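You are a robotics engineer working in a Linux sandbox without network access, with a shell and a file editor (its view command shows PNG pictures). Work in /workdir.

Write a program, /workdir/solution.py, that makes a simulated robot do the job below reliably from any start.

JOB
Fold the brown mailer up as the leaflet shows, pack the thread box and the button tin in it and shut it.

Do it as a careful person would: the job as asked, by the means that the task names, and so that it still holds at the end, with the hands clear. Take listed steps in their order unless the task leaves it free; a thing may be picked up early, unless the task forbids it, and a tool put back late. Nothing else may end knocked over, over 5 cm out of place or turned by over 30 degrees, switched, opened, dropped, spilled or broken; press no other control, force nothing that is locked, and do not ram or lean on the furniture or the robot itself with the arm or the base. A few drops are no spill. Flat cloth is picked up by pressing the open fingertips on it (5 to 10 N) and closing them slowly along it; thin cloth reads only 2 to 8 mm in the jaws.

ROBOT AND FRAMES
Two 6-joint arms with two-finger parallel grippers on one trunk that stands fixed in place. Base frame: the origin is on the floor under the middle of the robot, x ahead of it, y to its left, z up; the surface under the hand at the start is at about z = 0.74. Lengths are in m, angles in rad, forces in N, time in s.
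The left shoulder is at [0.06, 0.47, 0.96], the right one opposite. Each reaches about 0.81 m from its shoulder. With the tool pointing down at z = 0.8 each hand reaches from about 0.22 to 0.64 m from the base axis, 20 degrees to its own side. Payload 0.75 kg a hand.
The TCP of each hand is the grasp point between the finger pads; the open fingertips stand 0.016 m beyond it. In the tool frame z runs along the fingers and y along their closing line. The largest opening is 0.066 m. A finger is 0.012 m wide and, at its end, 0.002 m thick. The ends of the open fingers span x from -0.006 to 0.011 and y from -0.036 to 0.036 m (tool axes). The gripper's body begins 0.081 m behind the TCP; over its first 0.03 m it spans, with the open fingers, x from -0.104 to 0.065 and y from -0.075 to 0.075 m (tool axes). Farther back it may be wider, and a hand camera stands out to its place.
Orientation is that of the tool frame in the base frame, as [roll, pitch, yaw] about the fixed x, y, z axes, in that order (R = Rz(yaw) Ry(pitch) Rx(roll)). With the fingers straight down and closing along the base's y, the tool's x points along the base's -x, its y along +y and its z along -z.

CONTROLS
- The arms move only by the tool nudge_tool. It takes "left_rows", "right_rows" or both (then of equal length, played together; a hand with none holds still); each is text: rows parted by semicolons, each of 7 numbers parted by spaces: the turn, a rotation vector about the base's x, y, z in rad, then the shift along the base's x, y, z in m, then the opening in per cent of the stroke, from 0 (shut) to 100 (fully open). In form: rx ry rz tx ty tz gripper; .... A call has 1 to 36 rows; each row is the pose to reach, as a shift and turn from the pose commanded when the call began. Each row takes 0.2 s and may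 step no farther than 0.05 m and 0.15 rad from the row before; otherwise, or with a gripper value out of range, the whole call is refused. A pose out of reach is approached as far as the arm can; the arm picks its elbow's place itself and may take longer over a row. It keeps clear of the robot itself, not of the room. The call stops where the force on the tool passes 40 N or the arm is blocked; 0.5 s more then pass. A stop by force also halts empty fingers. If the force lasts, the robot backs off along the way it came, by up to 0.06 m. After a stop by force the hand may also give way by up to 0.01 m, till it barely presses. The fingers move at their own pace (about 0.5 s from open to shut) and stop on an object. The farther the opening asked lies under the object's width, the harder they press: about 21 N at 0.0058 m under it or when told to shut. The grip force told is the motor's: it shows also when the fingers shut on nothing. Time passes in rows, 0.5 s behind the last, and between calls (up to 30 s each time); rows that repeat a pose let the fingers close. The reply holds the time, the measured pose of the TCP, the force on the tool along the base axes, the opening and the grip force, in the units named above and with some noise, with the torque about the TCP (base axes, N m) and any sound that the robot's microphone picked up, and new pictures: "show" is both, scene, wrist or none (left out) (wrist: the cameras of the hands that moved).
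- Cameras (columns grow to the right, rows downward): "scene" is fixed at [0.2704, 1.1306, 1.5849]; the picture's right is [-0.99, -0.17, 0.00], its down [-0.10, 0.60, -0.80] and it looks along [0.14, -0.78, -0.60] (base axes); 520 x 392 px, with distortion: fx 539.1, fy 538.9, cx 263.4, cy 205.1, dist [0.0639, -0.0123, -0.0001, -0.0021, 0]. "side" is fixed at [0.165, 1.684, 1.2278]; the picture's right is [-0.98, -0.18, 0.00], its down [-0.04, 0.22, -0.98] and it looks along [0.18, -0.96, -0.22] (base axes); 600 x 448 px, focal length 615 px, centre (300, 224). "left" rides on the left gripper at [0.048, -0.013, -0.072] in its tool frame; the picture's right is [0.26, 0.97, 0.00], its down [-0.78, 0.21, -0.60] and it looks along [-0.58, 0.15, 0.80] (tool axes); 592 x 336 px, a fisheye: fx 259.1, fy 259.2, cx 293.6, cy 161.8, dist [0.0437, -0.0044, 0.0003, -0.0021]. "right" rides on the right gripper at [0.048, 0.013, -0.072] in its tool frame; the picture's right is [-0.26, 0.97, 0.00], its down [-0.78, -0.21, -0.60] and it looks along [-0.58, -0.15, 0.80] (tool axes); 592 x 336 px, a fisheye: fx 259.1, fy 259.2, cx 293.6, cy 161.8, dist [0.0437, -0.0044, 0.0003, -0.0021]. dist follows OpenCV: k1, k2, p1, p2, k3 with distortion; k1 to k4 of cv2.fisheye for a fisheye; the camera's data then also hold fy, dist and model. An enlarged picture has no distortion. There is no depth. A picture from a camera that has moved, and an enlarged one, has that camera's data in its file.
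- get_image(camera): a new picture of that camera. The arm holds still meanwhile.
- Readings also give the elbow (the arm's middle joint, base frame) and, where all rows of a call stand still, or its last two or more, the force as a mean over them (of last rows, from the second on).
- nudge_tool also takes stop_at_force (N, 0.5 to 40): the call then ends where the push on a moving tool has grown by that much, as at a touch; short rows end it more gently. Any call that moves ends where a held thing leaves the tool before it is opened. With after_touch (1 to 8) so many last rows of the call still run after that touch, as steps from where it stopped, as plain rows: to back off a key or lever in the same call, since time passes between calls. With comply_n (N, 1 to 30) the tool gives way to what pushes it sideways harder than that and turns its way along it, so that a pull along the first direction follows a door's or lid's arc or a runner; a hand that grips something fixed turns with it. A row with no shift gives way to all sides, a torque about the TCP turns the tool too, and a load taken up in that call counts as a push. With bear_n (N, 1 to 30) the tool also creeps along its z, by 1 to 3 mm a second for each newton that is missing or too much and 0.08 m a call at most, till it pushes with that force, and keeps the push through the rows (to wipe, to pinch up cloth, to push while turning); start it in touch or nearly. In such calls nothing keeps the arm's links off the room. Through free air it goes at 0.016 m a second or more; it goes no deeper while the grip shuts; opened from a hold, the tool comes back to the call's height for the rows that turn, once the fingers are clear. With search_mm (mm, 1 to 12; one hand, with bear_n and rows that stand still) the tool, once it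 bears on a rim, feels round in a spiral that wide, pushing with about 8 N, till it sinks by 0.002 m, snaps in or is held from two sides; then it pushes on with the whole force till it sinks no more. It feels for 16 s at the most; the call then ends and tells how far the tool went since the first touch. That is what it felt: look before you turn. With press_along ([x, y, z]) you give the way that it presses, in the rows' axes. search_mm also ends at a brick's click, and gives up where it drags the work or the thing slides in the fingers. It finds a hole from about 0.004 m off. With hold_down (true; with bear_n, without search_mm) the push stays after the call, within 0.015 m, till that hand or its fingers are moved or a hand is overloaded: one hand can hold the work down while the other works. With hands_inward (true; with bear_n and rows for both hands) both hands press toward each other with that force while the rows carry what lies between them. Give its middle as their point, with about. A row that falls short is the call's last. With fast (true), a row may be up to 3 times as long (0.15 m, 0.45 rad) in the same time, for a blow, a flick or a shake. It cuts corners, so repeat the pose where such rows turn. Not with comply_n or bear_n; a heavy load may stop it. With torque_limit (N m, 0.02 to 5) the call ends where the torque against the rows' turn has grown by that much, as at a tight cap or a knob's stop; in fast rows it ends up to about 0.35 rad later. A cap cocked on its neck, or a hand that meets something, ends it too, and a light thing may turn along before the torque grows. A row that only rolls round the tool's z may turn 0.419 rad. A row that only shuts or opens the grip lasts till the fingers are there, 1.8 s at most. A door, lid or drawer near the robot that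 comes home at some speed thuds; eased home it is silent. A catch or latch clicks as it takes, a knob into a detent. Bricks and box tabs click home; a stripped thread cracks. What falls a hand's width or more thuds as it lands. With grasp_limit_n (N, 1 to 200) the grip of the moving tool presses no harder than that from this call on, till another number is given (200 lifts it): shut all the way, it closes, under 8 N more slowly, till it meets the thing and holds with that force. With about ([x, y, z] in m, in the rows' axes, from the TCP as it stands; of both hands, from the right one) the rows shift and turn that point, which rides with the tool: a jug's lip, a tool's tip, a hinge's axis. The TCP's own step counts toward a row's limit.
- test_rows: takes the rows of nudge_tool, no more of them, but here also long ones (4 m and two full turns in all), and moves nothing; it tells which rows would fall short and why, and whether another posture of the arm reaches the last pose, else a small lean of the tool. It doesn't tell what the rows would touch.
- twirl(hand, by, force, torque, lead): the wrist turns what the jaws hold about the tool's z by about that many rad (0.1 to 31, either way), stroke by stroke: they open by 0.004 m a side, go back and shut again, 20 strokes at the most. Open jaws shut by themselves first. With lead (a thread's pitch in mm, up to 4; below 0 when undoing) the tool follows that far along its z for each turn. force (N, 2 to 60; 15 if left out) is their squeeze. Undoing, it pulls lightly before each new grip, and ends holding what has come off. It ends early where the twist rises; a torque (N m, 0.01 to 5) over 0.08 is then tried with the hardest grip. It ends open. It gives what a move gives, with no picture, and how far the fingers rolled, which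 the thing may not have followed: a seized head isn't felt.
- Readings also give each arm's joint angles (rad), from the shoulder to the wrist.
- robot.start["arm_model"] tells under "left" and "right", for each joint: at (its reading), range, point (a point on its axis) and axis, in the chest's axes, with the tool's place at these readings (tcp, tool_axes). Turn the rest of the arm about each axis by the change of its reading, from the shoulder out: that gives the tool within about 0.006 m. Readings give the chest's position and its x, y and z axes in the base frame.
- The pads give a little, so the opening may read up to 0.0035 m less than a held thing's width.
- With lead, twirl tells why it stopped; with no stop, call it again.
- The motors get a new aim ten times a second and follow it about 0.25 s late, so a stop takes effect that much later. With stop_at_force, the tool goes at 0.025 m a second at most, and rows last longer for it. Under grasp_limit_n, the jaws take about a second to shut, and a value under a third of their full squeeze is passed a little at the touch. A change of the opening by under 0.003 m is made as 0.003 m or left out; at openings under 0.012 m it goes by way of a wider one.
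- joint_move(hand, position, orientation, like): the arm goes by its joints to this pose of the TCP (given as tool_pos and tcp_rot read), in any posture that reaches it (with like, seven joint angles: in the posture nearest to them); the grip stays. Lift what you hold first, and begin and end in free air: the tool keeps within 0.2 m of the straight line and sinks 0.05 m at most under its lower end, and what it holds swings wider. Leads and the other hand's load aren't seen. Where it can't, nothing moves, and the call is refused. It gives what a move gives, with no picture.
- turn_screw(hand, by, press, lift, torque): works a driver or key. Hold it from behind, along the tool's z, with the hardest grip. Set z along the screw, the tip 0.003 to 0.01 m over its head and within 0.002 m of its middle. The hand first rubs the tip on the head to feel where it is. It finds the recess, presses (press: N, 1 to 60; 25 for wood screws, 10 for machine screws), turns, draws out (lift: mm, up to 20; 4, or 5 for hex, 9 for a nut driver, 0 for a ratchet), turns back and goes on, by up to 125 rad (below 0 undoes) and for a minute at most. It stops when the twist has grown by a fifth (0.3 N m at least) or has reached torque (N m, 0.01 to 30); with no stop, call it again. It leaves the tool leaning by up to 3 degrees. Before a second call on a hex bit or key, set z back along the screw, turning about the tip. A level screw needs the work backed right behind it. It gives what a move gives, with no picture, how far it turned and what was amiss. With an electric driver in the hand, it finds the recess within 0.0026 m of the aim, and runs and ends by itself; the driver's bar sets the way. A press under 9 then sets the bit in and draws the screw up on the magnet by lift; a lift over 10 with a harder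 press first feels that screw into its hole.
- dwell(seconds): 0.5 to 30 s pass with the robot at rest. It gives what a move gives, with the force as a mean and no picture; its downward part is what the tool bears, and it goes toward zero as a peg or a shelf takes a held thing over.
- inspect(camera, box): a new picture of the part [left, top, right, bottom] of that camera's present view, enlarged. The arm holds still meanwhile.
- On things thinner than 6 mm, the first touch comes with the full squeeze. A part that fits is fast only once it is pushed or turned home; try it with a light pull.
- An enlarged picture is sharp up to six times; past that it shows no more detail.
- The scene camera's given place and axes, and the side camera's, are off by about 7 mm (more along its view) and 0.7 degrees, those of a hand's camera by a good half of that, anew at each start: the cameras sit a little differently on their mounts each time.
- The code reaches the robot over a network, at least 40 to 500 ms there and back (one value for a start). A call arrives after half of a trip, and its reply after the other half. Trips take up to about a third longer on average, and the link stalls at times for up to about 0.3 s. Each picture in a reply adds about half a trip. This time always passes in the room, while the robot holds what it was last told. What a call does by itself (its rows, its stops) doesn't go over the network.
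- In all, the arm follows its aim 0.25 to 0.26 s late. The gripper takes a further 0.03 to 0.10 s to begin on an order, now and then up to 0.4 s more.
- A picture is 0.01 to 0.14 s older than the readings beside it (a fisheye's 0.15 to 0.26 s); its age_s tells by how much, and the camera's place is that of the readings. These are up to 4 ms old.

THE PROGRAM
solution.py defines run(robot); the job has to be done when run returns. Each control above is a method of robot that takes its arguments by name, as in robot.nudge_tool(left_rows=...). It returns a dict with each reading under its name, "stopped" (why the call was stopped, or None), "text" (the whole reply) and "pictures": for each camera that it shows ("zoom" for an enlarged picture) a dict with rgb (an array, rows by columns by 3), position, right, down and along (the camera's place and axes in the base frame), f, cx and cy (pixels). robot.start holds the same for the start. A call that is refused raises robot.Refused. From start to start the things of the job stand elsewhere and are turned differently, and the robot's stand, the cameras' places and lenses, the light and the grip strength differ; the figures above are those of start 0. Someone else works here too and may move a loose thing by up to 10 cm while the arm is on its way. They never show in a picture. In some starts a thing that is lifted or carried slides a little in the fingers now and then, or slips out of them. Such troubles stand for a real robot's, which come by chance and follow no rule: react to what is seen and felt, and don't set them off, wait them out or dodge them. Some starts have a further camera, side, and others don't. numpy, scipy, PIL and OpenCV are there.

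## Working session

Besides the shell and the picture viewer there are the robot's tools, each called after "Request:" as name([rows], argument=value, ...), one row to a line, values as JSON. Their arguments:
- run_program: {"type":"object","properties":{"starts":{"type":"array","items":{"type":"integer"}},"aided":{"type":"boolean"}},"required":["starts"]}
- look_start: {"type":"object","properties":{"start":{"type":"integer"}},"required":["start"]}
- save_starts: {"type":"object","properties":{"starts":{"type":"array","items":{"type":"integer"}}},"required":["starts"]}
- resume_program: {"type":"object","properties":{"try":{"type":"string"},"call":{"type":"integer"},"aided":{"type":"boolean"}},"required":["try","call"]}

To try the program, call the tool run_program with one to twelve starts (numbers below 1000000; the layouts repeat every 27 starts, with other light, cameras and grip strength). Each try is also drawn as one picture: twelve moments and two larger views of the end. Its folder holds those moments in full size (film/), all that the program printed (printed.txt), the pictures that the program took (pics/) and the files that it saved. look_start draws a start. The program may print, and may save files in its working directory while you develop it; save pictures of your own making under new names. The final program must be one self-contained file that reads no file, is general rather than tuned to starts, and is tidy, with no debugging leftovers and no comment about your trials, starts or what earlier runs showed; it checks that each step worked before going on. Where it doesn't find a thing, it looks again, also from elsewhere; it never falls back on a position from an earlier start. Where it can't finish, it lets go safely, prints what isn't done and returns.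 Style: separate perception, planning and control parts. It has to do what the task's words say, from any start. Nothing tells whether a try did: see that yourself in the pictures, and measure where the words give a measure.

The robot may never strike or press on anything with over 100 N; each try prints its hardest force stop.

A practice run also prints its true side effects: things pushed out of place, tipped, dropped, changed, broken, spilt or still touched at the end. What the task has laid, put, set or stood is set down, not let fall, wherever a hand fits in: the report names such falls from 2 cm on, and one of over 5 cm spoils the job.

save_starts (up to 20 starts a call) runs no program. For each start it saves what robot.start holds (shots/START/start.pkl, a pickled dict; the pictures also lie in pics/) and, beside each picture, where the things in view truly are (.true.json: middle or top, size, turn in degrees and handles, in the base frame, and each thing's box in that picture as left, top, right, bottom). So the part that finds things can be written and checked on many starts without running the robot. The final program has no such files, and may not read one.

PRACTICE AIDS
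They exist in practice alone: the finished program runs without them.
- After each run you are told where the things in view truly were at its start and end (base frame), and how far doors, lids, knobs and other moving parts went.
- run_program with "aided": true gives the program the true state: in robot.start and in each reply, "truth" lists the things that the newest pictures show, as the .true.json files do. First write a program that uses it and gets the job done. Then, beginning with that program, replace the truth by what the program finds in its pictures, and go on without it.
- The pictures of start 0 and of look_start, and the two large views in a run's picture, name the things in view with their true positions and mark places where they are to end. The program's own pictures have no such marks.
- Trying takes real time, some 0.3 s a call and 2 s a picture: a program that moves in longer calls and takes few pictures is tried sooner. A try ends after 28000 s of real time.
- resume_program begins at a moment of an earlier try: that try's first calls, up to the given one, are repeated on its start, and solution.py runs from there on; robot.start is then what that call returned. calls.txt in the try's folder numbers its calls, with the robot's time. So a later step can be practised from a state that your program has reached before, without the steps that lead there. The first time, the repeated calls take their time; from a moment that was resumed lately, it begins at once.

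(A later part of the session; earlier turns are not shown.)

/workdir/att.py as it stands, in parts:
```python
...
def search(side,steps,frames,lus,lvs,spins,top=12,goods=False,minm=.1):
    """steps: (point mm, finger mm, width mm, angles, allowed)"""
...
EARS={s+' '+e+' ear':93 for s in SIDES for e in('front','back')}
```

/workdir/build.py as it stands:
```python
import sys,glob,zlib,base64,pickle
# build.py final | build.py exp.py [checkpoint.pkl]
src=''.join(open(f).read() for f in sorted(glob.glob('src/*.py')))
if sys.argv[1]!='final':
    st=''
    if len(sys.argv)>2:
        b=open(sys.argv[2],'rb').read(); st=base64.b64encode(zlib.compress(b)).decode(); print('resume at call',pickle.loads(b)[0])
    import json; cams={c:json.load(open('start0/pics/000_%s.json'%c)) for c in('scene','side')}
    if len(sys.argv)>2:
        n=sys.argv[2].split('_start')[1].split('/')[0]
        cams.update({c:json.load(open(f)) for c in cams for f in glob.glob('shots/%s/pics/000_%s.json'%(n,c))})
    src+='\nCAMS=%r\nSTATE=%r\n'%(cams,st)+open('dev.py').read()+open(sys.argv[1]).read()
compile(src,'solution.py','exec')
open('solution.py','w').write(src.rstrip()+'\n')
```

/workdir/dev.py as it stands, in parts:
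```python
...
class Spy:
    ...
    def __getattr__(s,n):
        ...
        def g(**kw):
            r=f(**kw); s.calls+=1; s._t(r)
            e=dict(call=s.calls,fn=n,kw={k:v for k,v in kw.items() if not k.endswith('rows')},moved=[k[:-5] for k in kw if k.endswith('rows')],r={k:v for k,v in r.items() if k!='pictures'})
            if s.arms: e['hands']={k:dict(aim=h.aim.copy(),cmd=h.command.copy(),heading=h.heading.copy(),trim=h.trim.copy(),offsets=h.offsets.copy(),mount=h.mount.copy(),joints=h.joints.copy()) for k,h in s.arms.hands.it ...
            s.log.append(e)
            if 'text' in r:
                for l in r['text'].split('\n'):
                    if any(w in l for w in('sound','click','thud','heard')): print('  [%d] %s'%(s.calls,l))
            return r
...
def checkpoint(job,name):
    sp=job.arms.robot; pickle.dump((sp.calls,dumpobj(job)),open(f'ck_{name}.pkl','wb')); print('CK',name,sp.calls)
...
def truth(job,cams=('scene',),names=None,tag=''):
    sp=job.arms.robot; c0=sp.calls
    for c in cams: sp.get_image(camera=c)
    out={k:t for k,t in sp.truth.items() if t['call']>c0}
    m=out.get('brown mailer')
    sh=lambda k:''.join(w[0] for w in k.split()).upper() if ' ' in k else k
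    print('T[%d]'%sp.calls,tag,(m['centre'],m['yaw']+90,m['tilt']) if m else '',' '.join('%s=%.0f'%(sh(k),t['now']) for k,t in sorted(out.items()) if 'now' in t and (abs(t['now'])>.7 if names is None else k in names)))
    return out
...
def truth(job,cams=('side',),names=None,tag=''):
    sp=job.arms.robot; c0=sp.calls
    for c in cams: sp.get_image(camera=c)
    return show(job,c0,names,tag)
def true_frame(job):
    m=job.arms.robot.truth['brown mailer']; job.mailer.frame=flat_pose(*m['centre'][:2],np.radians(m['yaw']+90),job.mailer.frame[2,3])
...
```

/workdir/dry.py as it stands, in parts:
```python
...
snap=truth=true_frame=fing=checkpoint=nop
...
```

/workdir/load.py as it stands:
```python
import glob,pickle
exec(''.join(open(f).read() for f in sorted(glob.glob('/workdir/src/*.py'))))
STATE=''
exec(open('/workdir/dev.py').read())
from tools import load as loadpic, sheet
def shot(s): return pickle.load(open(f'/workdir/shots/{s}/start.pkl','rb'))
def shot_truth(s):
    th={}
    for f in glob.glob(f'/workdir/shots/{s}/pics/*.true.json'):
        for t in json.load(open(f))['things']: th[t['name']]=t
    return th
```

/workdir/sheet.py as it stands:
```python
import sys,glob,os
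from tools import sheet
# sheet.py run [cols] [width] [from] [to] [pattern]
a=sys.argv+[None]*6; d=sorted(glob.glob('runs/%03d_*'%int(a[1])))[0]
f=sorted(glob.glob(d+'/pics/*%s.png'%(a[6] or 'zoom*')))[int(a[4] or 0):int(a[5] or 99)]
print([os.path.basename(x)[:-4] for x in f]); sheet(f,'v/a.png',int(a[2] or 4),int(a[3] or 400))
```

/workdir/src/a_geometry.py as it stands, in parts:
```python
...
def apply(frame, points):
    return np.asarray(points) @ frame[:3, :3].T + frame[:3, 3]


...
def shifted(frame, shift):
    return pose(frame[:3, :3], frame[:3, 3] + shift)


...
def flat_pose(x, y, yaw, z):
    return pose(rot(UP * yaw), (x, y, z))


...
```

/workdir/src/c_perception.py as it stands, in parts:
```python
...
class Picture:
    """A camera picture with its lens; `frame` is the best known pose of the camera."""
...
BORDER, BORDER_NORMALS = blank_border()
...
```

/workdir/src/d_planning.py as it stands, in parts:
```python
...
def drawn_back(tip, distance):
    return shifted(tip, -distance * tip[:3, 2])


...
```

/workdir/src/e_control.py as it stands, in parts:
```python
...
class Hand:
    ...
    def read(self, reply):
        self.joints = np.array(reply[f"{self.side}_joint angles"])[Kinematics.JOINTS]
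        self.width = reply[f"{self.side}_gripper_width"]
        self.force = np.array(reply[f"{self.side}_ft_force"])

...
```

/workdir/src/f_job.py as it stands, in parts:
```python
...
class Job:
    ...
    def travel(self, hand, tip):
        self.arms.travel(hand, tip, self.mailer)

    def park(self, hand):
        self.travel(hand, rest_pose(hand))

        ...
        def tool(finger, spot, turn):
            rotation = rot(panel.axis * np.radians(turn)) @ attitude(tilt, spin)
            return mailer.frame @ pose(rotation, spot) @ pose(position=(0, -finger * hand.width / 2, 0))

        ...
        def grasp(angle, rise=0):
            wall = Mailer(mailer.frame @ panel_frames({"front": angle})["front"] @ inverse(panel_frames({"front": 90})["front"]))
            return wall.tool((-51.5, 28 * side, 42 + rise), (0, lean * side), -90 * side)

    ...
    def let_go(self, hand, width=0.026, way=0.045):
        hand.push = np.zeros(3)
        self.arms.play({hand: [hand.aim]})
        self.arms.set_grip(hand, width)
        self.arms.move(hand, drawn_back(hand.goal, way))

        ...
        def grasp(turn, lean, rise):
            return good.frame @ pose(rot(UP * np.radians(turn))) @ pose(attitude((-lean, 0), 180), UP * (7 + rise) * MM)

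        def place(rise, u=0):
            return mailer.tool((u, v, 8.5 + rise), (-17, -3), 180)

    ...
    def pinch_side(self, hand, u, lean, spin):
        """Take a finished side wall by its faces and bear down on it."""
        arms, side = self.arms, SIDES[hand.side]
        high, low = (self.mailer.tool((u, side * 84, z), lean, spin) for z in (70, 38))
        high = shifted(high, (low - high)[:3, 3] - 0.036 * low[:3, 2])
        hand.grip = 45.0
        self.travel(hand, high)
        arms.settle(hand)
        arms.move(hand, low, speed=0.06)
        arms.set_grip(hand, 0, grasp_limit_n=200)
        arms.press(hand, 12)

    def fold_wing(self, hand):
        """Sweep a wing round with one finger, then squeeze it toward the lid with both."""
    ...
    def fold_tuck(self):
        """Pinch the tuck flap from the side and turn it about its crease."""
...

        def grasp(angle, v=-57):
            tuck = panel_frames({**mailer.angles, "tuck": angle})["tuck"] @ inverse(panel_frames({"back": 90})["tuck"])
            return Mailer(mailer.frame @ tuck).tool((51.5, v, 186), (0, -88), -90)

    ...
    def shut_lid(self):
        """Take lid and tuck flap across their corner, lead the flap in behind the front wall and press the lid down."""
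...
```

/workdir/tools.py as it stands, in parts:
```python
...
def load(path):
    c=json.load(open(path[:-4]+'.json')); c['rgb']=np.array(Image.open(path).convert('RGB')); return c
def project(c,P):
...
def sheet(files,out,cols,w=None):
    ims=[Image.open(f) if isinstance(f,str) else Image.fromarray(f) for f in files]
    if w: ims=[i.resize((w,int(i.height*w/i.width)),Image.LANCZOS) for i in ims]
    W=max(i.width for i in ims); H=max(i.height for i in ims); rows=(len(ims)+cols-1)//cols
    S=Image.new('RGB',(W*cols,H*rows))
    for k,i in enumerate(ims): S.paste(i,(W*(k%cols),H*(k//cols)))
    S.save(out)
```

```bash
cd /workdir; cat runs/057_start20/printed.txt | cut -c1-200 | head -22; python3 sheet.py 57 4 400
```

```text
T[477]  (360 97 743 y3 t1) BW=90 FW=89 LFE=89 LIW=85 LWT=94 RFE=90 RIW=99 ROW=90 RWT=81
  l (0, 43, -16, 50) (121 116 119) (70 116 118) miss (3 -4 4) 1d w50.4 F(-8 2 4) T[481]  (360 97 743 y3 t1) LLW=16 lid=0 RLW=0
  l (25, 43, 9, 50) (78 115 116) (28 115 116) miss (3 3 2) 1d w50.3 F(9 -1 -7) T[486]  (359 96 743 y3 t1) LLW=33 lid=2 RLW=0
  l (50, 43, 12, 54) (69 99 115) (16 98 115) miss (5 3 1) 1d w53.2 F(9 -1 -7) T[489]  (359 96 743 y3 t1) LLW=55 lid=4 RLW=0
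  l (75, 42, 12, 54) (68 80 116) (14 79 115) miss (6 4 1) 1d w53.2 F(-5 6 4) T[492]  (359 96 744 y3 t2) LLW=81 lid=3 RLW=0
  l (100, 40, 10, 46) (65 62 114) (18 62 114) miss (5 2 -0) 1d w46.0 F(-7 5 3) T[495]  (359 96 744 y3 t2) LLW=109 lid=-1 RLW=0
  l (125, 37, 5, 33) (60 52 114) (27 52 114) miss (3 0 -0) 0d w32.7 F(-7 6 4) T[498]  (359 96 744 y2 t2) LLW=128 lid=-3 RLW=0 TF=0
  l (150, 35, 0, 21) (60 49 114) (39 48 114) miss (5 2 -0) 1d w20.8 F(-7 5 4) T[501]  (359 95 743 y2 t1) LLW=147 lid=-3 RLW=0 TF=0
T[503]  (359 95 743 y2 t1) LLW=147 lid=-3 RLW=0 TF=0
  l (45, 75, -3, 50) (50 131 117) (-1 131 116) miss (-1 -1 2) 1d w50.7 F(7 -2 -6) T[507]  (359 95 742 y2 t0) LLW=88 lid=-2 RLW=0
T[512]  (358 96 741 y3 t0) BW=89 FW=89 LFE=89 LIW=85 LLW=88 LOW=90 LWT=94 RIW=98 RWT=82
CK lwing 512
T[519]  (358 96 750 y3 t6) BW=89 FW=89 LFE=89 LIW=85 LLW=88 LOW=90 LWT=96 RFE=90 RIW=98 RWT=82
  r pinch (53 -55 187) miss (2 2 1) 0d w0.0 F(-7 -5 3) T[525]  (359 97 751 y4 t7) BW=89 FW=90 LFE=89 LIW=85 LLW=88 LOW=90 LWT=96 RBE=90 RWT=82
  r 60 (27 -57 172) miss (-1 -0 -0) 0d w0.0 F(1 1 3) T[527]  (359 97 752 y4 t7) BW=89 FW=90 LFE=89 LIW=85 LLW=88 LOW=90 LWT=96 RBE=90 RWT=82
  r 110 (26 -55 153) miss (-0 2 4) 1d w0.0 F(-4 -4 5) T[530]  (359 97 752 y4 t7) FW=90 LFE=89 LIW=85 LLW=88 LOW=90 LWT=96 RBE=90 RIW=98 RLW=-2 RWT=82
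T[535]  (359 97 752 y4 t7) BW=89 FW=90 LFE=89 LIW=85 LLW=88 LOW=90 LWT=96 RBE=90 ROW=90 RWT=82
  r (0, 43, -16, 50) (67 -120 112) (118 -120 112) miss (-0 -1 -2) 0d w49.9 F(-8 -5 4) T[539]  (359 97 752 y4 t7) LLW=88 lid=-1 RLW=-2
  r (25, 43, 9, 50) (22 -113 108) (73 -113 108) miss (-2 -1 -6) 0d w49.9 F(9 6 -6) T[543]  (359 97 752 y4 t7) LLW=88 RLW=-2
  r (50, 43, 12, 54) (9 -98 108) (62 -98 107) miss (-2 -3 -7) 1d w52.9 F(7 4 -6) T[546]  (359 97 752 y4 t7) LLW=88 RLW=-2
  r (75, 42, 12, 54) (9 -76 114) (63 -76 114) miss (1 0 0) 0d w52.9 F(-7 -6 3) T[549]  (359 98 752 y4 t7) LLW=88 RLW=-2
  r (100, 40, 10, 46) (13 -60 114) (60 -60 114) miss (-0 0 0) 0d w46.0 F(-7 -6 3) T[552]  (359 98 752 y4 t7) LLW=88 lid=-1 RLW=-2
['577_zoom', '578_zoom', '604_zoom', '605_zoom', '635_zoom', '636_zoom', '650_zoom', '652_zoom', '654_zoom', '656_zoom', '658_zoom', '660_zoom', '665_zoom', '668_zoom', '669_zoom']
```

View /workdir/v/a.png

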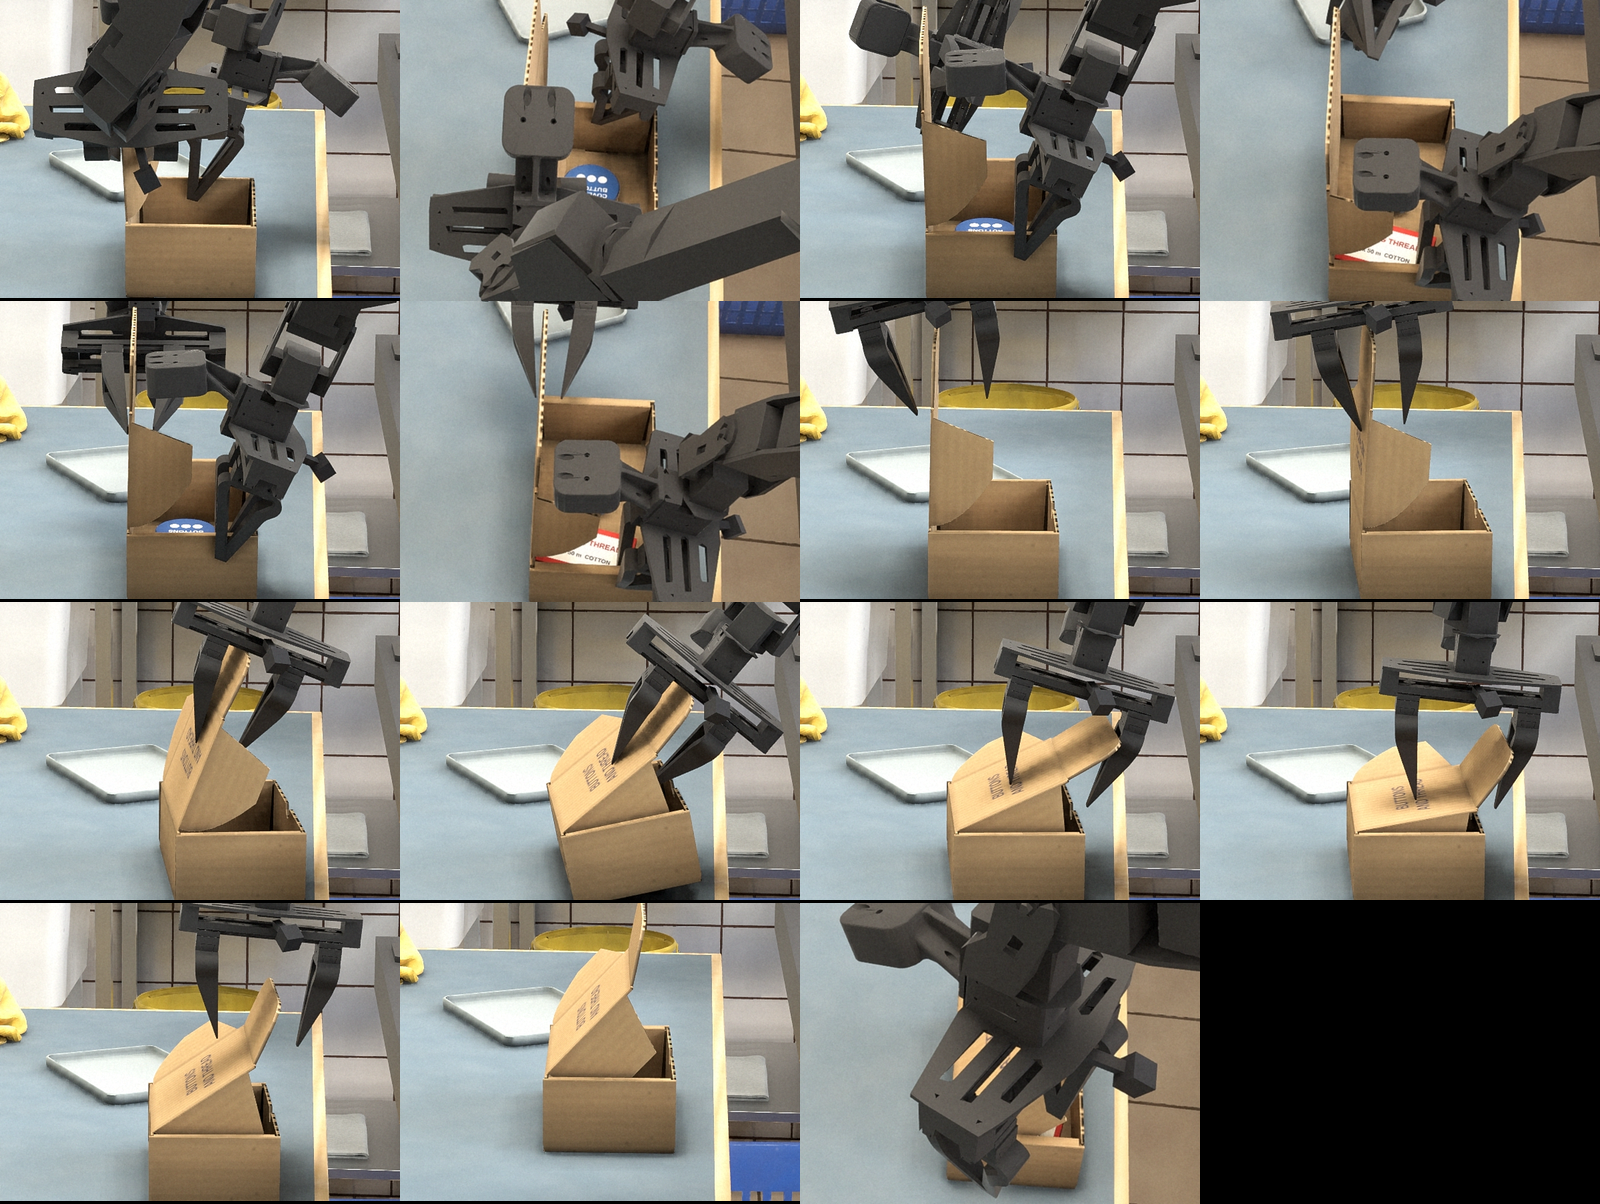

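```bash
cd /workdir
python3 - <<'E'
s=open('/workdir/src/f_job.py').read()
s=s.replace('''        high, low = (self.mailer.tool((u, side * 84, z), lean, spin) for z in (70, 38))
        high = shifted(high, (low - high)[:3, 3] - 0.036 * low[:3, 2])
        hand.grip = 45.0
        self.travel(hand, high)''','''        low = self.mailer.tool((u, side * 84, 44), (-lean, 0), spin)
        hand.grip = 45.0
        self.travel(hand, drawn_back(low, 0.036))''')
s=s.replace("def grasp(angle, v=-57)","def grasp(angle, v=-55)").replace("(51.5, v, 186)","(51.5, v, 189)")
open('/workdir/src/f_job.py','w').write(s)
E
cat > exp.py <<'E'
def experiment(job):
    A=job.arms; L,R=A.left,A.right; M=job.mailer
    job.pinch_side(L,-22,35,0); truth(job); true_frame(job)
    job.fold_tuck(); job.fold_wing(R); job.park(R); job.let_go(L); truth(job); true_frame(job)
    checkpoint(job,'flaps')
    job.shut_lid(); job.park(L); snap(job)
E
python3 dry.py exp.py runs/057_start20/ck_lwing.pkl -f | cut -c1-200 | head -9; python3 build.py exp.py runs/057_start20/ck_lwing.pkl
```

```text
pinch_side 1191 left margin 0.56 gap 385 f-/front:3
pinch_side 1192 left margin 0.56 gap 392 f+/front:4 f+/LO:-1 f+/LT:-1 f+/LI:2 f+/LFE:-1 f-/front:3 f-/LO:3 f-/LT:-1 f-/LI:-1 f-/LFE:-0
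pinch_side 1193 left margin 0.56 gap 392 f+/front:4 f+/LO:-1 f+/LT:-1 f+/LI:2 f+/LFE:-1 f-/front:3 f-/LO:3 f-/LT:-1 f-/LI:-1 f-/LFE:-0
fold_tuck 1235 right margin 0.47 gap 125 f+/tuck:-1 f-/tuck:-1
fold_tuck 1237 right margin 0.47 gap 101 f+/tuck:-1 f-/tuck:1
fold_tuck 1239 right margin 0.41 gap 92 f-/RW:-1
fold_tuck 1242 right margin 0.42 gap 92 f-/RW:-1
fold_wing 1212 right margin 0.51 gap 137 f+/RW:-1
fold_wing 1220 right margin 0.50 gap 97 f-/lid:-1 f-/RW:-1
resume at call 512
```

Request:
resume_program(try="057_start20", call=512, aided=true)

```text
start 20: the program ran to its end; ended at 1069 s after 84 calls; force stops 0; side effects: none; picture: runs/058_start20/film.png
truly, at the start (base frame, m): brown mailer middle [0.335, 0.095, 0.741], turned -80.0 degrees; thread box middle [0.421, -0.202, 0.753], turned 24.0 degrees; brown mailer inside top [0.339, 0.095, 0.743], turned -80.0 degrees; button tin middle [0.461, -0.277, 0.752], turned 38.0 degrees; brown mailer back wall middle [0.415, 0.109, 0.741], turned to -0.0 degrees (shut 90.0, open 0.0); brown mailer front wall middle [0.256, 0.08, 0.741], turned to -0.0 degrees (shut 90.0, open 0.0); brown mailer left outer wall middle [0.314, 0.211, 0.741], turned to -0.0 degrees (shut 90.0, open 0.0); brown mailer right outer wall middle [0.356, -0.022, 0.741], turned to -0.0 degrees (shut 90.0, open 0.0); brown mailer left back ear middle [0.394, 0.214, 0.741], turned to 0.0 degrees (shut 90.0, open 0.0); brown mailer left front ear middle [0.238, 0.186, 0.741], turned to -0.0 degrees (shut 90.0, open 0.0); brown mailer right back ear middle [0.432, 0.003, 0.741], turned to 0.0 degrees (shut 90.0, open 0.0); brown mailer right front ear middle [0.276, -0.025, 0.741], turned to -0.0 degrees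 (shut 90.0, open 0.0); brown mailer left wall top middle [0.308, 0.243, 0.741], turned to -0.0 degrees (shut 90.0, open 0.0); brown mailer right wall top middle [0.362, -0.054, 0.741], turned to -0.0 degrees (shut 90.0, open 0.0); brown mailer lid middle [0.493, 0.123, 0.741], turned to -0.0 degrees (shut 90.0, open 0.0); brown mailer left inner wall middle [0.303, 0.275, 0.741], turned to -0.0 degrees (shut 90.0, open 0.0)
truly, at the end (base frame, m): brown mailer left wall top middle [0.34, 0.191, 0.8], turned to 94.1 degrees (shut 90.0, open 0.0); brown mailer left outer wall middle [0.34, 0.194, 0.771], turned to 89.6 degrees (shut 90.0, open 0.0); brown mailer left lid wing middle [0.342, 0.183, 0.777], turned to 89.0 degrees (shut 90.0, open 0.0); goods tray middle [0.44, -0.237, 0.746], turned 28.0 degrees; brown mailer lid middle [0.348, 0.106, 0.798], turned to 91.4 degrees (shut 90.0, open 0.0); brown mailer back wall middle [0.398, 0.111, 0.771], turned to 91.3 degrees (shut 90.0, open 0.0); brown mailer front wall middle [0.296, 0.102, 0.771], turned to 89.1 degrees (shut 90.0, open 0.0); brown mailer right inner wall middle [0.355, 0.025, 0.773], turned to 97.7 degrees (shut 90.0, open 0.0); brown mailer right outer wall middle [0.355, 0.018, 0.771], turned to 89.6 degrees (shut 90.0, open 0.0); yellow t-shirt middle [0.683, -0.451, 0.772], its own corners (two of the hem, then the upper outer ends) [[0.604, -0.455, 0.741], [0.676, -0.447, 0.741], [0.732, -0.549, 0.741], [0.628, -0.374, 0.741]], the middle of its top edge [0.767, -0.473, 0.745], 21% lying open
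truly, parts that move: brown mailer back wall turns from 90 (shut) to 0 (open) degrees: -0 at the start, -0 to 91.3 on the way, 91.3 at the end; brown mailer front wall turns from 90 (shut) to 0 (open) degrees: -0 at the start, -0 to 89.5 on the way, 89.1 at the end; brown mailer left outer wall turns from 90 (shut) to 0 (open) degrees: -0 at the start, -0 to 89.7 on the way, 89.6 at the end; brown mailer right outer wall turns from 90 (shut) to 0 (open) degrees: -0 at the start, -0 to 90.3 on the way, 89.6 at the end; brown mailer left back ear turns from 90 (shut) to 0 (open) degrees: 0 at the start, 0 to 89.5 on the way, 89.5 at the end; brown mailer left front ear turns from 90 (shut) to 0 (open) degrees: -0 at the start, -0 to -0 on the way, -0 at the end; brown mailer right back ear turns from 90 (shut) to 0 (open) degrees: 0 at the start, 0 to 89.8 on the way, 89.4 at the end; brown mailer right front ear turns from 90 (shut) to 0 (open) degrees: -0 at the start, -0 to 89.5 on the way, 89.5 at the end
90 LBE=89 LIW=85 LLW=88 LOW=90 LWT=95 RBE=90 RIW=98 RLW=-8 RWT=82 TF=108
T[534]  (360 100 743 y6 t1) BW=90 FW=90 LBE=89 LIW=85 LLW=88 LOW=90 LWT=96 ROW=90 RWT=82 TF=62
  r (0, 43, -16, 50) (66 -117 114) (117 -117 114) miss (-1 3 0) 0d w49.8 F(-9 -6 3) T[538]  (360 100 743 y6 t1) LLW=88 lid=2 RLW=-1
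  r (25, 43, 9, 50) (33 -119 111) (83 -120 111) miss (8 -8 -3) 1d w49.6 F(12 5 -6) T[543]  (359 100 744 y5 t1) LLW=88 RLW=22
  r (50, 43, 12, 54) (18 -102 111) (71 -103 111) miss (7 -7 -3) 1d w52.5 F(10 5 -4) T[546]  (359 100 744 y5 t2) LLW=88 RLW=50
  r (75, 42, 12, 54) (17 -81 115) (71 -83 114) miss (9 -6 1) 1d w52.6 F(-6 -7 4) T[549]  (359 100 745 y5 t2) LLW=88 lid=3 RLW=80
  r (100, 40, 10, 46) (16 -62 114) (62 -62 114) miss (2 -2 -0) 0d w45.6 F(-8 -8 4) T[552]  (359 100 745 y6 t2) LLW=88 lid=-0 RLW=109
  r (125, 37, 5, 33) (25 -54 114) (58 -54 115) miss (1 -2 1) 0d w32.9 F(-9 -8 4) T[555]  (360 100 745 y6 t2) LLW=88 lid=-2 RLW=126 TF=62
  r (150, 35, 0, 21) (38 -50 114) (58 -50 114) miss (4 -3 0) 1d w19.1 F(-8 -9 3) T[558]  (360 100 745 y6 t2) LLW=88 lid=-2 RLW=145 TF=62
T[560]  (360 100 745 y6 t2) LLW=88 lid=-2 RLW=145 TF=62
  r (45, 75, -3, 50) (-1 -133 112) (51 -133 112) miss (-0 -1 -2) 0d w51.2 F(8 6 -6) T[564]  (360 101 745 y6 t2) LLW=88 RLW=86
T[569]  (356 99 742 y4 t0) BW=90 FW=90 LBE=89 LIW=85 LLW=88 LOW=90 LWT=95 RFE=90 RLW=86 RWT=82 TF=62
CK flaps 569
  l  (67 13 143) (7 15 159) miss (-1 -0 3) 0d w61.6 F(11 -9 0) T[574]  (356 99 741 y4 t0) LLW=88 lid=6 RLW=86 TF=84
  l  (26 14 130) (-8 14 136) miss (-1 -1 5) 0d w34.0 F(2 -3 8) T[578]  (355 99 741 y4 t0) LLW=88 lid=18 RLW=86 TF=106
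  l  (-4 18 104) (-36 18 92) miss (-4 3 -1) 0d w33.1 F(3 -10 0) T[582]  (354 102 741 y5 t0) LLW=88 lid=50 RLW=88 TF=116
  l  (-17 21 83) (-44 21 63) miss (-5 6 -3) 1d w33.4 F(0 -1 4) T[584]  (356 106 741 y4 t0) LLW=88 lid=70 RLW=88 TF=110
  l  (-17 19 73) (-81 19 56) miss (-0 4 0) 1d w65.8 F(-3 7 3) T[586]  (349 105 741 y5 t0) LLW=89 lid=77 RLW=89 TF=100
  l  (-20 18 58) (-85 19 52) miss (-1 4 -0) 1d w65.5 F(-3 7 2) T[588]  (349 105 741 y5 t0) LLW=89 lid=91 RLW=89 TF=88
  l  (-20 19 57) (-86 19 52) miss (-2 4 -1) 1d w66.0 F(6 -8 17) T[591]  (349 105 741 y5 t0) BW=91 FW=89 LBE=90 LIW=85 LLW=89 LOW=90 LWT=94 lid=91 RIW=98 RLW=89 RWT=82 TF=88
  l  (-22 21 117) (-87 21 112) miss (-3 6 -3) 1d w65.5 F(-0 -0 -6) T[593]  (348 106 741 y5 t0) LLW=89 lid=91 RLW=89 TF=88
T[596]  (348 106 741 y5 t0) BW=91 FW=89 LBE=90 LIW=85 LLW=89 LOW=90 LWT=94 lid=91 RLW=89 RWT=82 TF=88
CK end 596
```

```bash
cd /workdir; cat runs/058_start20/printed.txt | cut -c1-200 | head -6; python3 sheet.py 58 4 400
```

```text
T[518]  (360 97 743 y4 t1) BW=89 FW=90 LBE=89 LIW=86 LLW=88 LOW=90 LWT=94 RIW=98 ROW=90 RWT=82
  r pinch (53 -53 190) miss (1 2 1) 1d w1.8 F(-7 -4 3) T[524]  (359 98 743 y5 t1) BW=89 FW=90 LBE=89 LIW=86 LLW=88 LOW=90 LWT=95 RBE=90 RWT=82
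  r 60 (20 -52 177) miss (-5 2 3) 1d w1.9 F(1 1 5) T[526]  (359 98 743 y5 t1) BW=89 FW=90 LBE=89 LIW=85 LLW=88 LOW=90 LWT=95 lid=4 RIW=98 RWT=82 TF=55
  r 110 (22 -53 152) miss (-1 2 4) 1d w1.9 F(-7 -5 6) T[529]  (359 98 743 y5 t1) FW=90 LBE=89 LIW=85 LLW=88 LOW=90 LWT=95 RBE=90 RIW=98 RLW=-8 RWT=82 TF=108
T[534]  (360 100 743 y6 t1) BW=90 FW=90 LBE=89 LIW=85 LLW=88 LOW=90 LWT=96 ROW=90 RWT=82 TF=62
  r (0, 43, -16, 50) (66 -117 114) (117 -117 114) miss (-1 3 0) 0d w49.8 F(-9 -6 3) T[538]  (360 100 743 y6 t1) LLW=88 lid=2 RLW=-1
['606_zoom', '607_zoom', '638_zoom', '639_zoom', '653_zoom', '657_zoom', '661_zoom', '663_zoom', '665_zoom', '667_zoom', '673_zoom', '675_zoom', '676_zoom']
```

View /workdir/v/a.png

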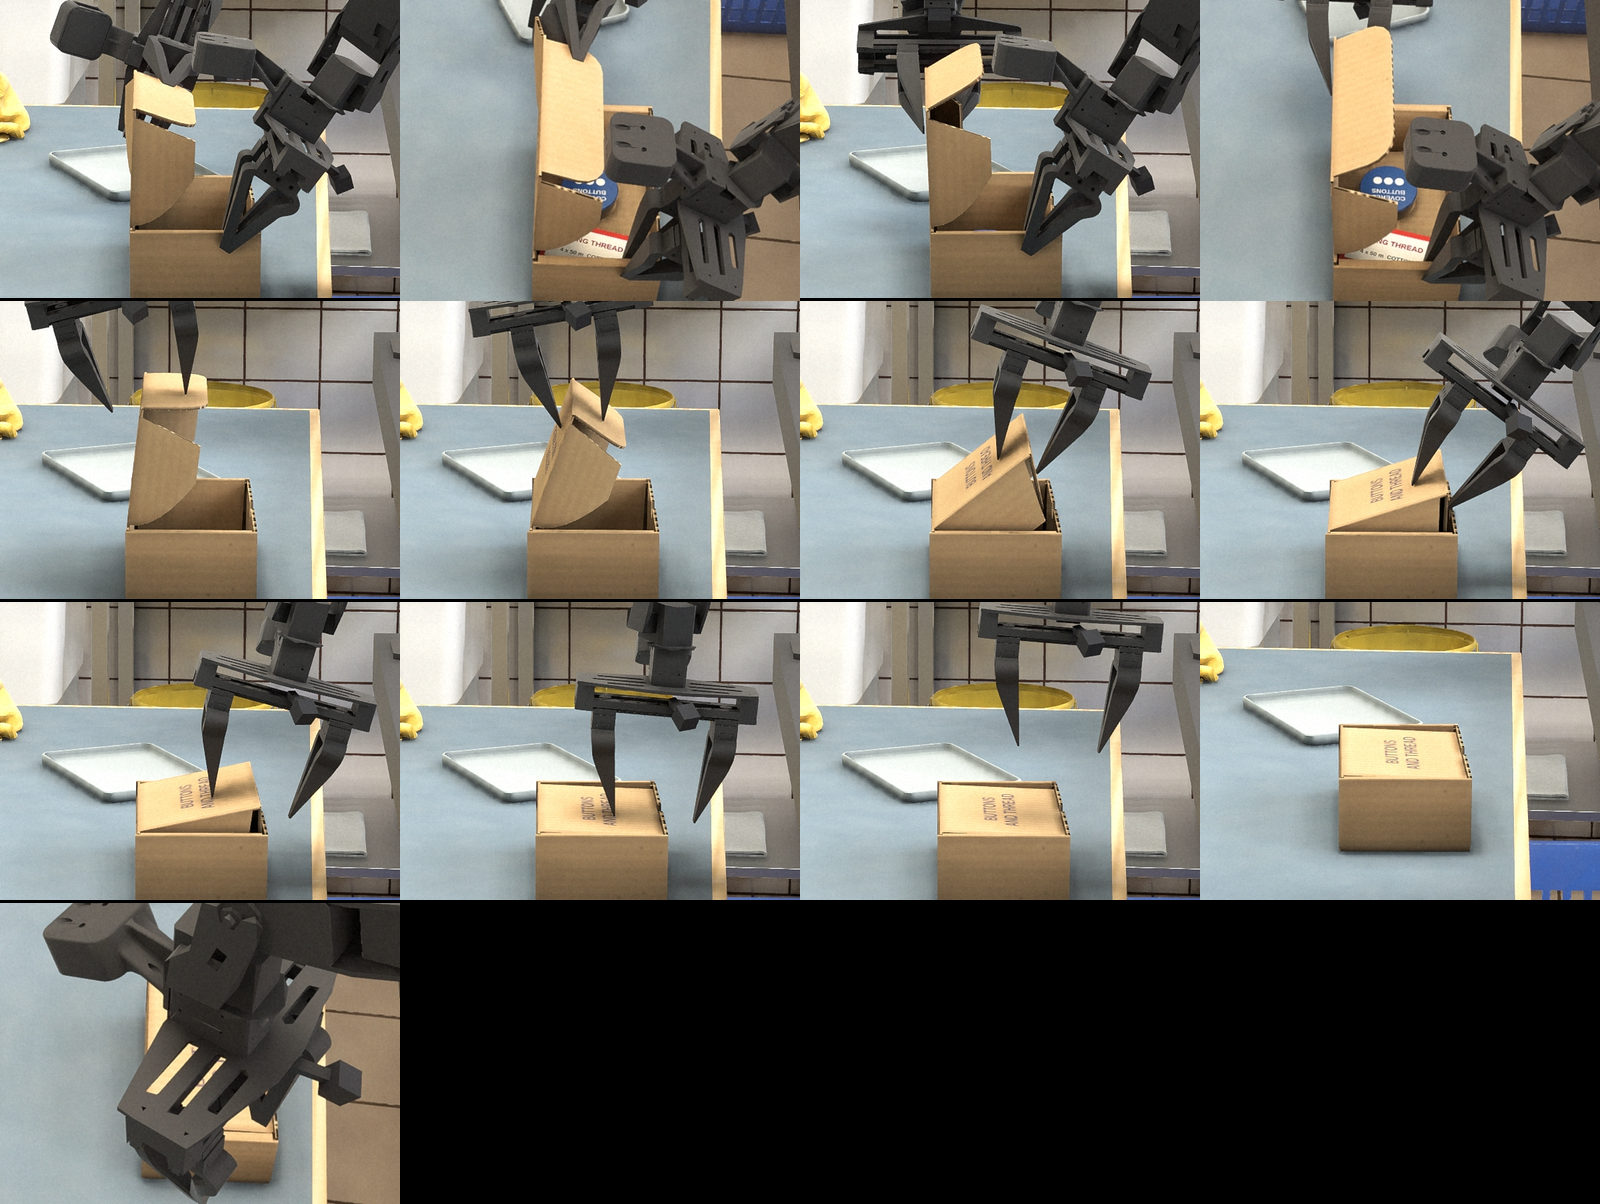

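```bash
cd /workdir
mkdir -p old; cp -r src old/src_058
python3 - <<'E'
from load import *
from tools import rectify
ims=[]
for s in range(27):
    st=shot(s); p=Picture(st['pictures']['scene']); t=shot_truth(s)
    xs=np.arange(.85,.1,-.004); ys=np.arange(.75,-.5,-.004); X,Y=np.meshgrid(xs,ys,indexing='ij')
    px=p.project(np.stack([X,Y,0*X+.742],-1)).astype(np.float32)
    im=cv2.remap(np.asarray(st['pictures']['scene']['rgb']),px[...,0],px[...,1],cv2.INTER_LINEAR).copy()
    m=t['brown mailer']['centre']; F=flat_pose(max(.36,m[0]+.035),.215,0,.74)
    for q in apply(F,BORDER[::2]): cv2.circle(im,(int((.75-q[1])/.004),int((.85-q[0])/.004)),0,(0,255,0),-1)
    cv2.putText(im,str(s),(2,14),0,.5,(255,255,255),2); ims.append(im)
sheet(ims,'v/a.png',6)
E
```

```text
(no output)
```

View /workdir/v/a.png

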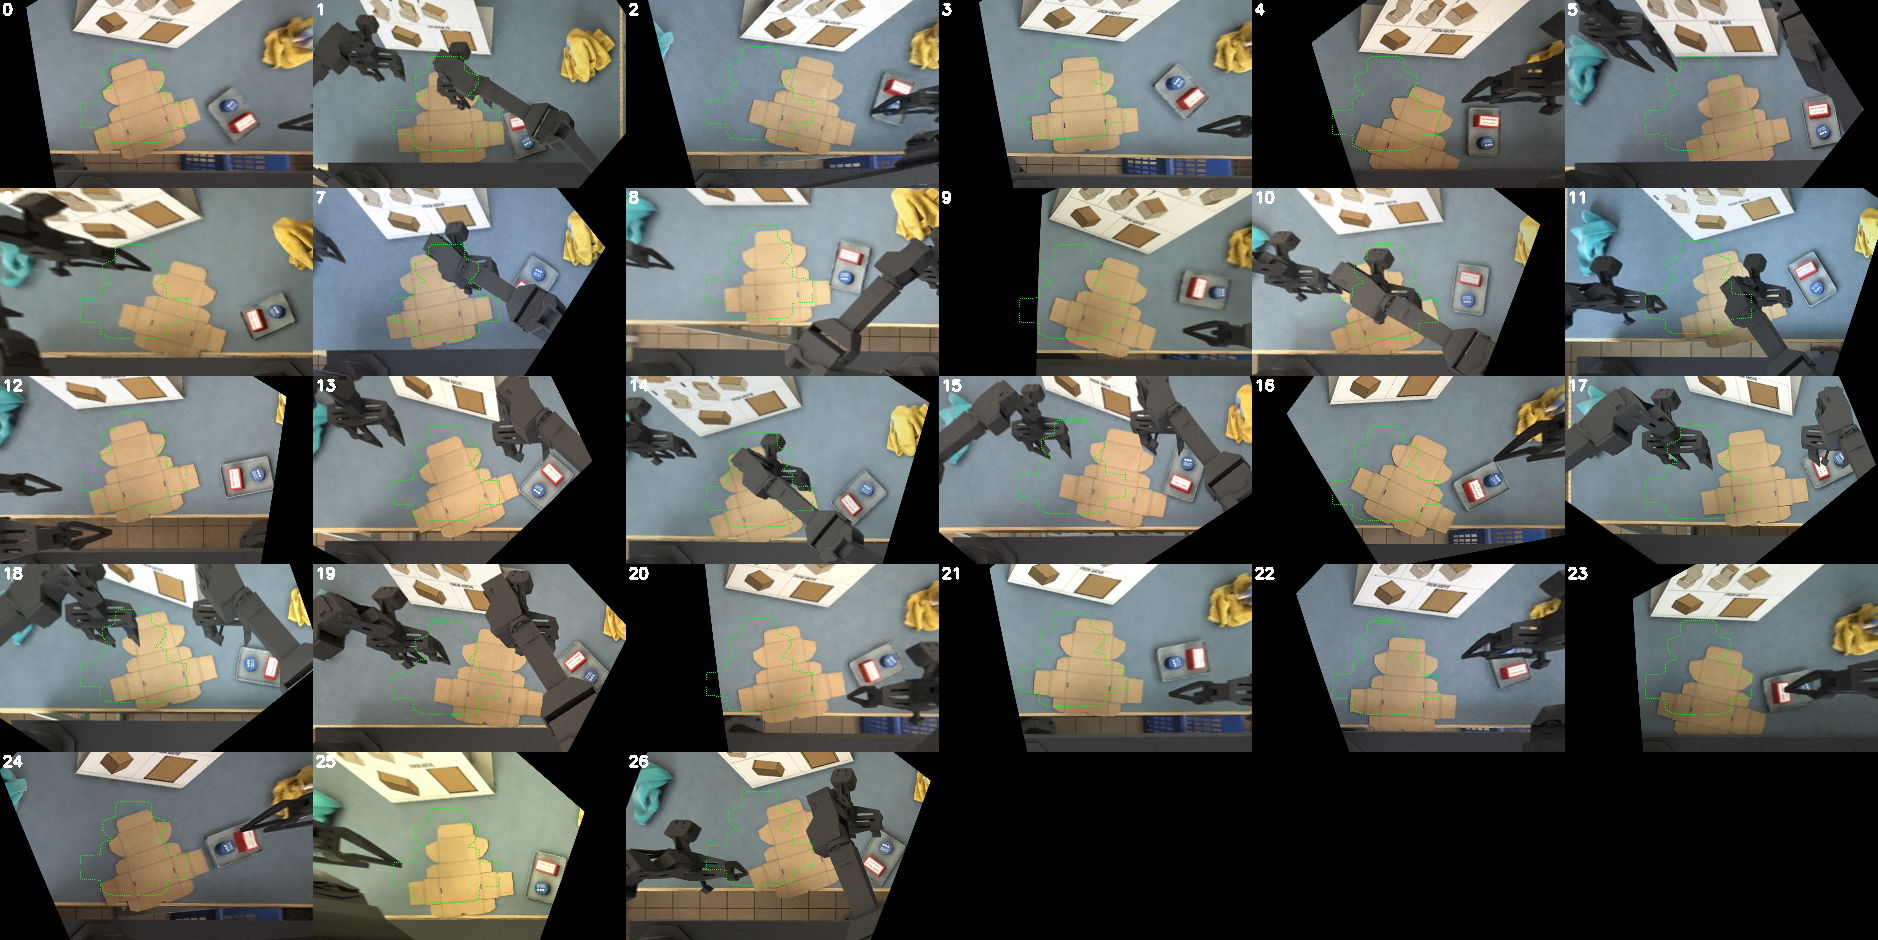

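```bash
cd /workdir
cat > t.py <<'E'
from att import *
P2=[place(.355,.095),place(.375,.085)]; 
A={'front':90,'back':80,**EARS,'right outer':48,'right top':3,'right inner':5}
print('R nudge'); search('right',[((85,-66,100),0,0,A,['lid']),((70,-66,100),0,0,A,['lid']),((50,-66,100),0,0,{**A,'back':93},['lid'])],P2,(10,18,25,32),(-45,-52,-60),range(-180,180,30),top=6)
A={'front':90,'back':80,**EARS,'right outer':90,'right top':90,'right inner':90}
print('L push'); search('left',[((90,-30,50),0,0,A,['back']),((62,-30,46),0,0,A,['back']),((50,-30,46),0,0,{**A,'back':90},['back'])],P2,(38,45,52,60),(15,25,35),range(-180,180,30),top=6)
for s in range(27):
    t=shot_truth(s); m=t['brown mailer']; b=t.get('thread box'); n=t.get('button tin'); c=shot(s)['pictures']
    if b and n:
        ctr=(np.array(b['centre'])+n['centre'])/2; F=flat_pose(*ctr[:2],np.radians(b['yaw']+4),0)
        ring=apply(F,[(x,y,0) for x in np.linspace(-.065,.065,9) for y in np.linspace(-.095,.095,13)])
        k=(ring[:,0]>.29)&(ring[:,0]<.42)
        print(s,'m(%.0f %.0f %.0f)'%(m['centre'][0]*1e3,m['centre'][1]*1e3,m['yaw']+90),'ymax %.0f/%.0f'%(ring[:,1].max()*1e3,ring[k,1].max()*1e3 if k.any() else -999),'cam',np.round(c['scene']['position'],1),'S' if 'side' in c else '',end=' | ' if s%2==0 else '\n')
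print([k for k in shot_truth(1) if 'mailer' not in k])
E
python3 t.py; grep -m1 -A12 '"text"' /dev/null; python3 - <<'E'
import pickle
log=pickle.load(open('/workdir/runs/055_start20/log.pkl','rb'))
e=[e for e in log if e['call']==411][0]; print(e['r']['text'][-700:-300] if 0 else [l for l in e['r']['text'].split('\n') if 'heard' in l], [k for k in e['r']])
E
```

```text
R nudge
  cl -1 lean (10,-45) spin 30 margin 0.32 swing 6 ('RW', 0)
  cl -1 lean (10,-45) spin -60 margin 0.33 swing 6 ('RW', 0)
  cl -1 lean (10,-52) spin -120 margin 0.35 swing 6 ('RW', 0)
  cl -1 lean (10,-52) spin 60 margin 0.34 swing 6 ('RW', 0)
  cl -1 lean (10,-45) spin 60 margin 0.33 swing 6 ('RW', 0)
  cl -1 lean (10,-60) spin -120 margin 0.34 swing 5 ('RW', 0)
L push
0 m(354 161 19) ymax -67/-86 cam [0.3 1.1 1.6] S | 1 m(313 189 4) ymax -15/-15 cam [-0.3 -0.6  2.2] S
2 m(368 34 -14) ymax -235/-235 cam [0.1 1.3 1.7] S | 3 m(373 159 5) ymax -99/-211 cam [0.3 1.1 1.6] S
4 m(240 123 -21) ymax -113/-115 cam [0.3 0.7 1.4] S | 5 m(300 77 12) ymax -184/-190 cam [-0.1 -0.5  1.5] S
6 m(298 63 -15) ymax -212/-212 cam [ 0.1 -1.5  1.7] S | 7 m(328 250 11) ymax -24/-37 cam [-0.1 -0.5  1.8] S
8 m(404 170 5) ymax -38/-134 cam [ 0.  -1.1  1.9] S | 9 m(309 93 -17) ymax -203/-203 cam [0.4 0.7 1.4] S
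10 m(298 212 18) ymax -48/-48 cam [ 0.1 -0.6  1.8] S | 11 m(342 87 14) ymax -126/-202 cam [ 0.2 -0.7  1.9] S
12 m(401 162 15) ymax -138/-153 cam [ 0.3 -0.7  1.5] S | 13 m(349 144 21) ymax -62/-62 cam [-0.  -0.3  1.6] S
14 m(296 182 18) ymax -84/-84 cam [ 0.1 -0.7  1.9] S | 15 m(375 49 -12) ymax -145/-145 cam [-0.2 -0.4  1.9] S
16 m(349 145 -26) ymax -44/-44 cam [0.2 0.8 1.4] S | 17 m(356 -11 9) ymax -199/-244 cam [-0.  -0.4  1.6] S
18 m(372 97 14) ymax -192/-192 cam [-0.  -0.3  1.6] S | 19 m(311 51 -8) ymax -211/-233 cam [ 0.1 -0.5  1.6] S
20 m(335 95 10) ymax -125/-148 cam [0.4 0.7 1.5] S | 21 m(354 165 -6) ymax -90/-104 cam [0.3 0.8 1.5] S
22 m(286 148 -4) ymax -175/-211 cam [0.2 0.7 1.4] S | 23 m(250 172 -12) ymax -21/-21 cam [0.3 0.8 1.4] S
24 m(353 152 19) ymax -35/-69 cam [0.1 1.2 1.5] S | 25 m(310 174 6) ymax -90/-97 cam [ 0.1 -0.7  1.4] S
26 m(393 46 18) ymax -164/-164 cam [ 0.3 -0.5  1.6] S | ['thread box', 'button tin']
['heard: click'] ['stopped', 'text', 't', 'left_tool_pos', 'left_tcp_rot', 'left_ft_force', 'left_torque', 'left_gripper_width', 'left_grip_force', 'left_joint angles', 'left_elbow', 'right_tool_pos', 'right_tcp_rot', 'right_ft_force', 'right_torque', 'right_gripper_width', 'right_grip_force', 'right_joint angles', 'right_elbow', "right joints allow a turn about the tool's z of", 'chest position', 'chest axes', 'heard', 'truth']
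```

```bash
cd /workdir; cat > t.py <<'E'
from att import *
P2=[place(.355,.095),place(.375,.085)]; 
A={'front':90,'back':80,**EARS,'right outer':48,'right top':3,'right inner':5}
print('R nudge'); search('right',[((90,-66,100),0,0,{**A,'back':72},['lid']),((74,-66,98),0,0,A,['lid']),((54,-66,100),0,0,{**A,'back':91},['lid'])],P2,(25,32,40),(-40,-48,-56),range(-180,180,30),top=6)
A={'front':90,'back':80,**EARS,'right outer':90,'right top':90,'right inner':90}
for v in(-30,0):
  print('L push',v); search('left',[((80,v,50),0,0,A,['back']),((64,v,46),0,0,A,['back']),((54,v,46),0,0,{**A,'back':90},['back'])],P2,(30,38,45,52),(25,35,45,55),range(-180,180,30),top=5,minm=0)
import pickle
log=pickle.load(open('/workdir/runs/055_start20/log.pkl','rb'))
print([e['r'].get('heard') for e in log if e['call'] in(410,411,413)])
E
python3 t.py
```

```text
R nudge
  cl -1 lean (25,-56) spin -150 margin 0.14 swing 8 ('RW', 0)
  cl -1 lean (25,-56) spin 150 margin 0.14 swing 8 ('RW', 0)
  cl -1 lean (25,-56) spin -120 margin 0.14 swing 8 ('RW', 0)
  cl -1 lean (25,-56) spin 120 margin 0.13 swing 8 ('RW', 0)
  cl -1 lean (25,-56) spin -90 margin 0.13 swing 8 ('RW', 0)
  cl -1 lean (25,-56) spin 90 margin 0.13 swing 8 ('RW', 0)
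L push -30
  cl -1 lean (30,45) spin 120 margin 0.16 swing 6 ('lid', 0)
  cl -1 lean (30,55) spin -150 margin 0.16 swing 6 ('tuck', 0)
  cl -1 lean (30,45) spin -120 margin 0.15 swing 6 ('LW', 0)
  cl -1 lean (30,45) spin -150 margin 0.16 swing 6 ('lid', 0)
  cl -1 lean (30,45) spin 150 margin 0.16 swing 6 ('LW', 0)
L push 0
  cl -1 lean (30,45) spin 150 margin 0.21 swing 6 ('tuck', 0)
  cl -1 lean (30,45) spin -120 margin 0.21 swing 6 ('LW', 0)
  cl -1 lean (30,45) spin -150 margin 0.21 swing 6 ('LW', 0)
  cl -1 lean (30,45) spin 120 margin 0.21 swing 6 ('lid', 0)
  cl -1 lean (30,45) spin 90 margin 0.21 swing 6 ('lid', 0)
[None, 'click', None]
```

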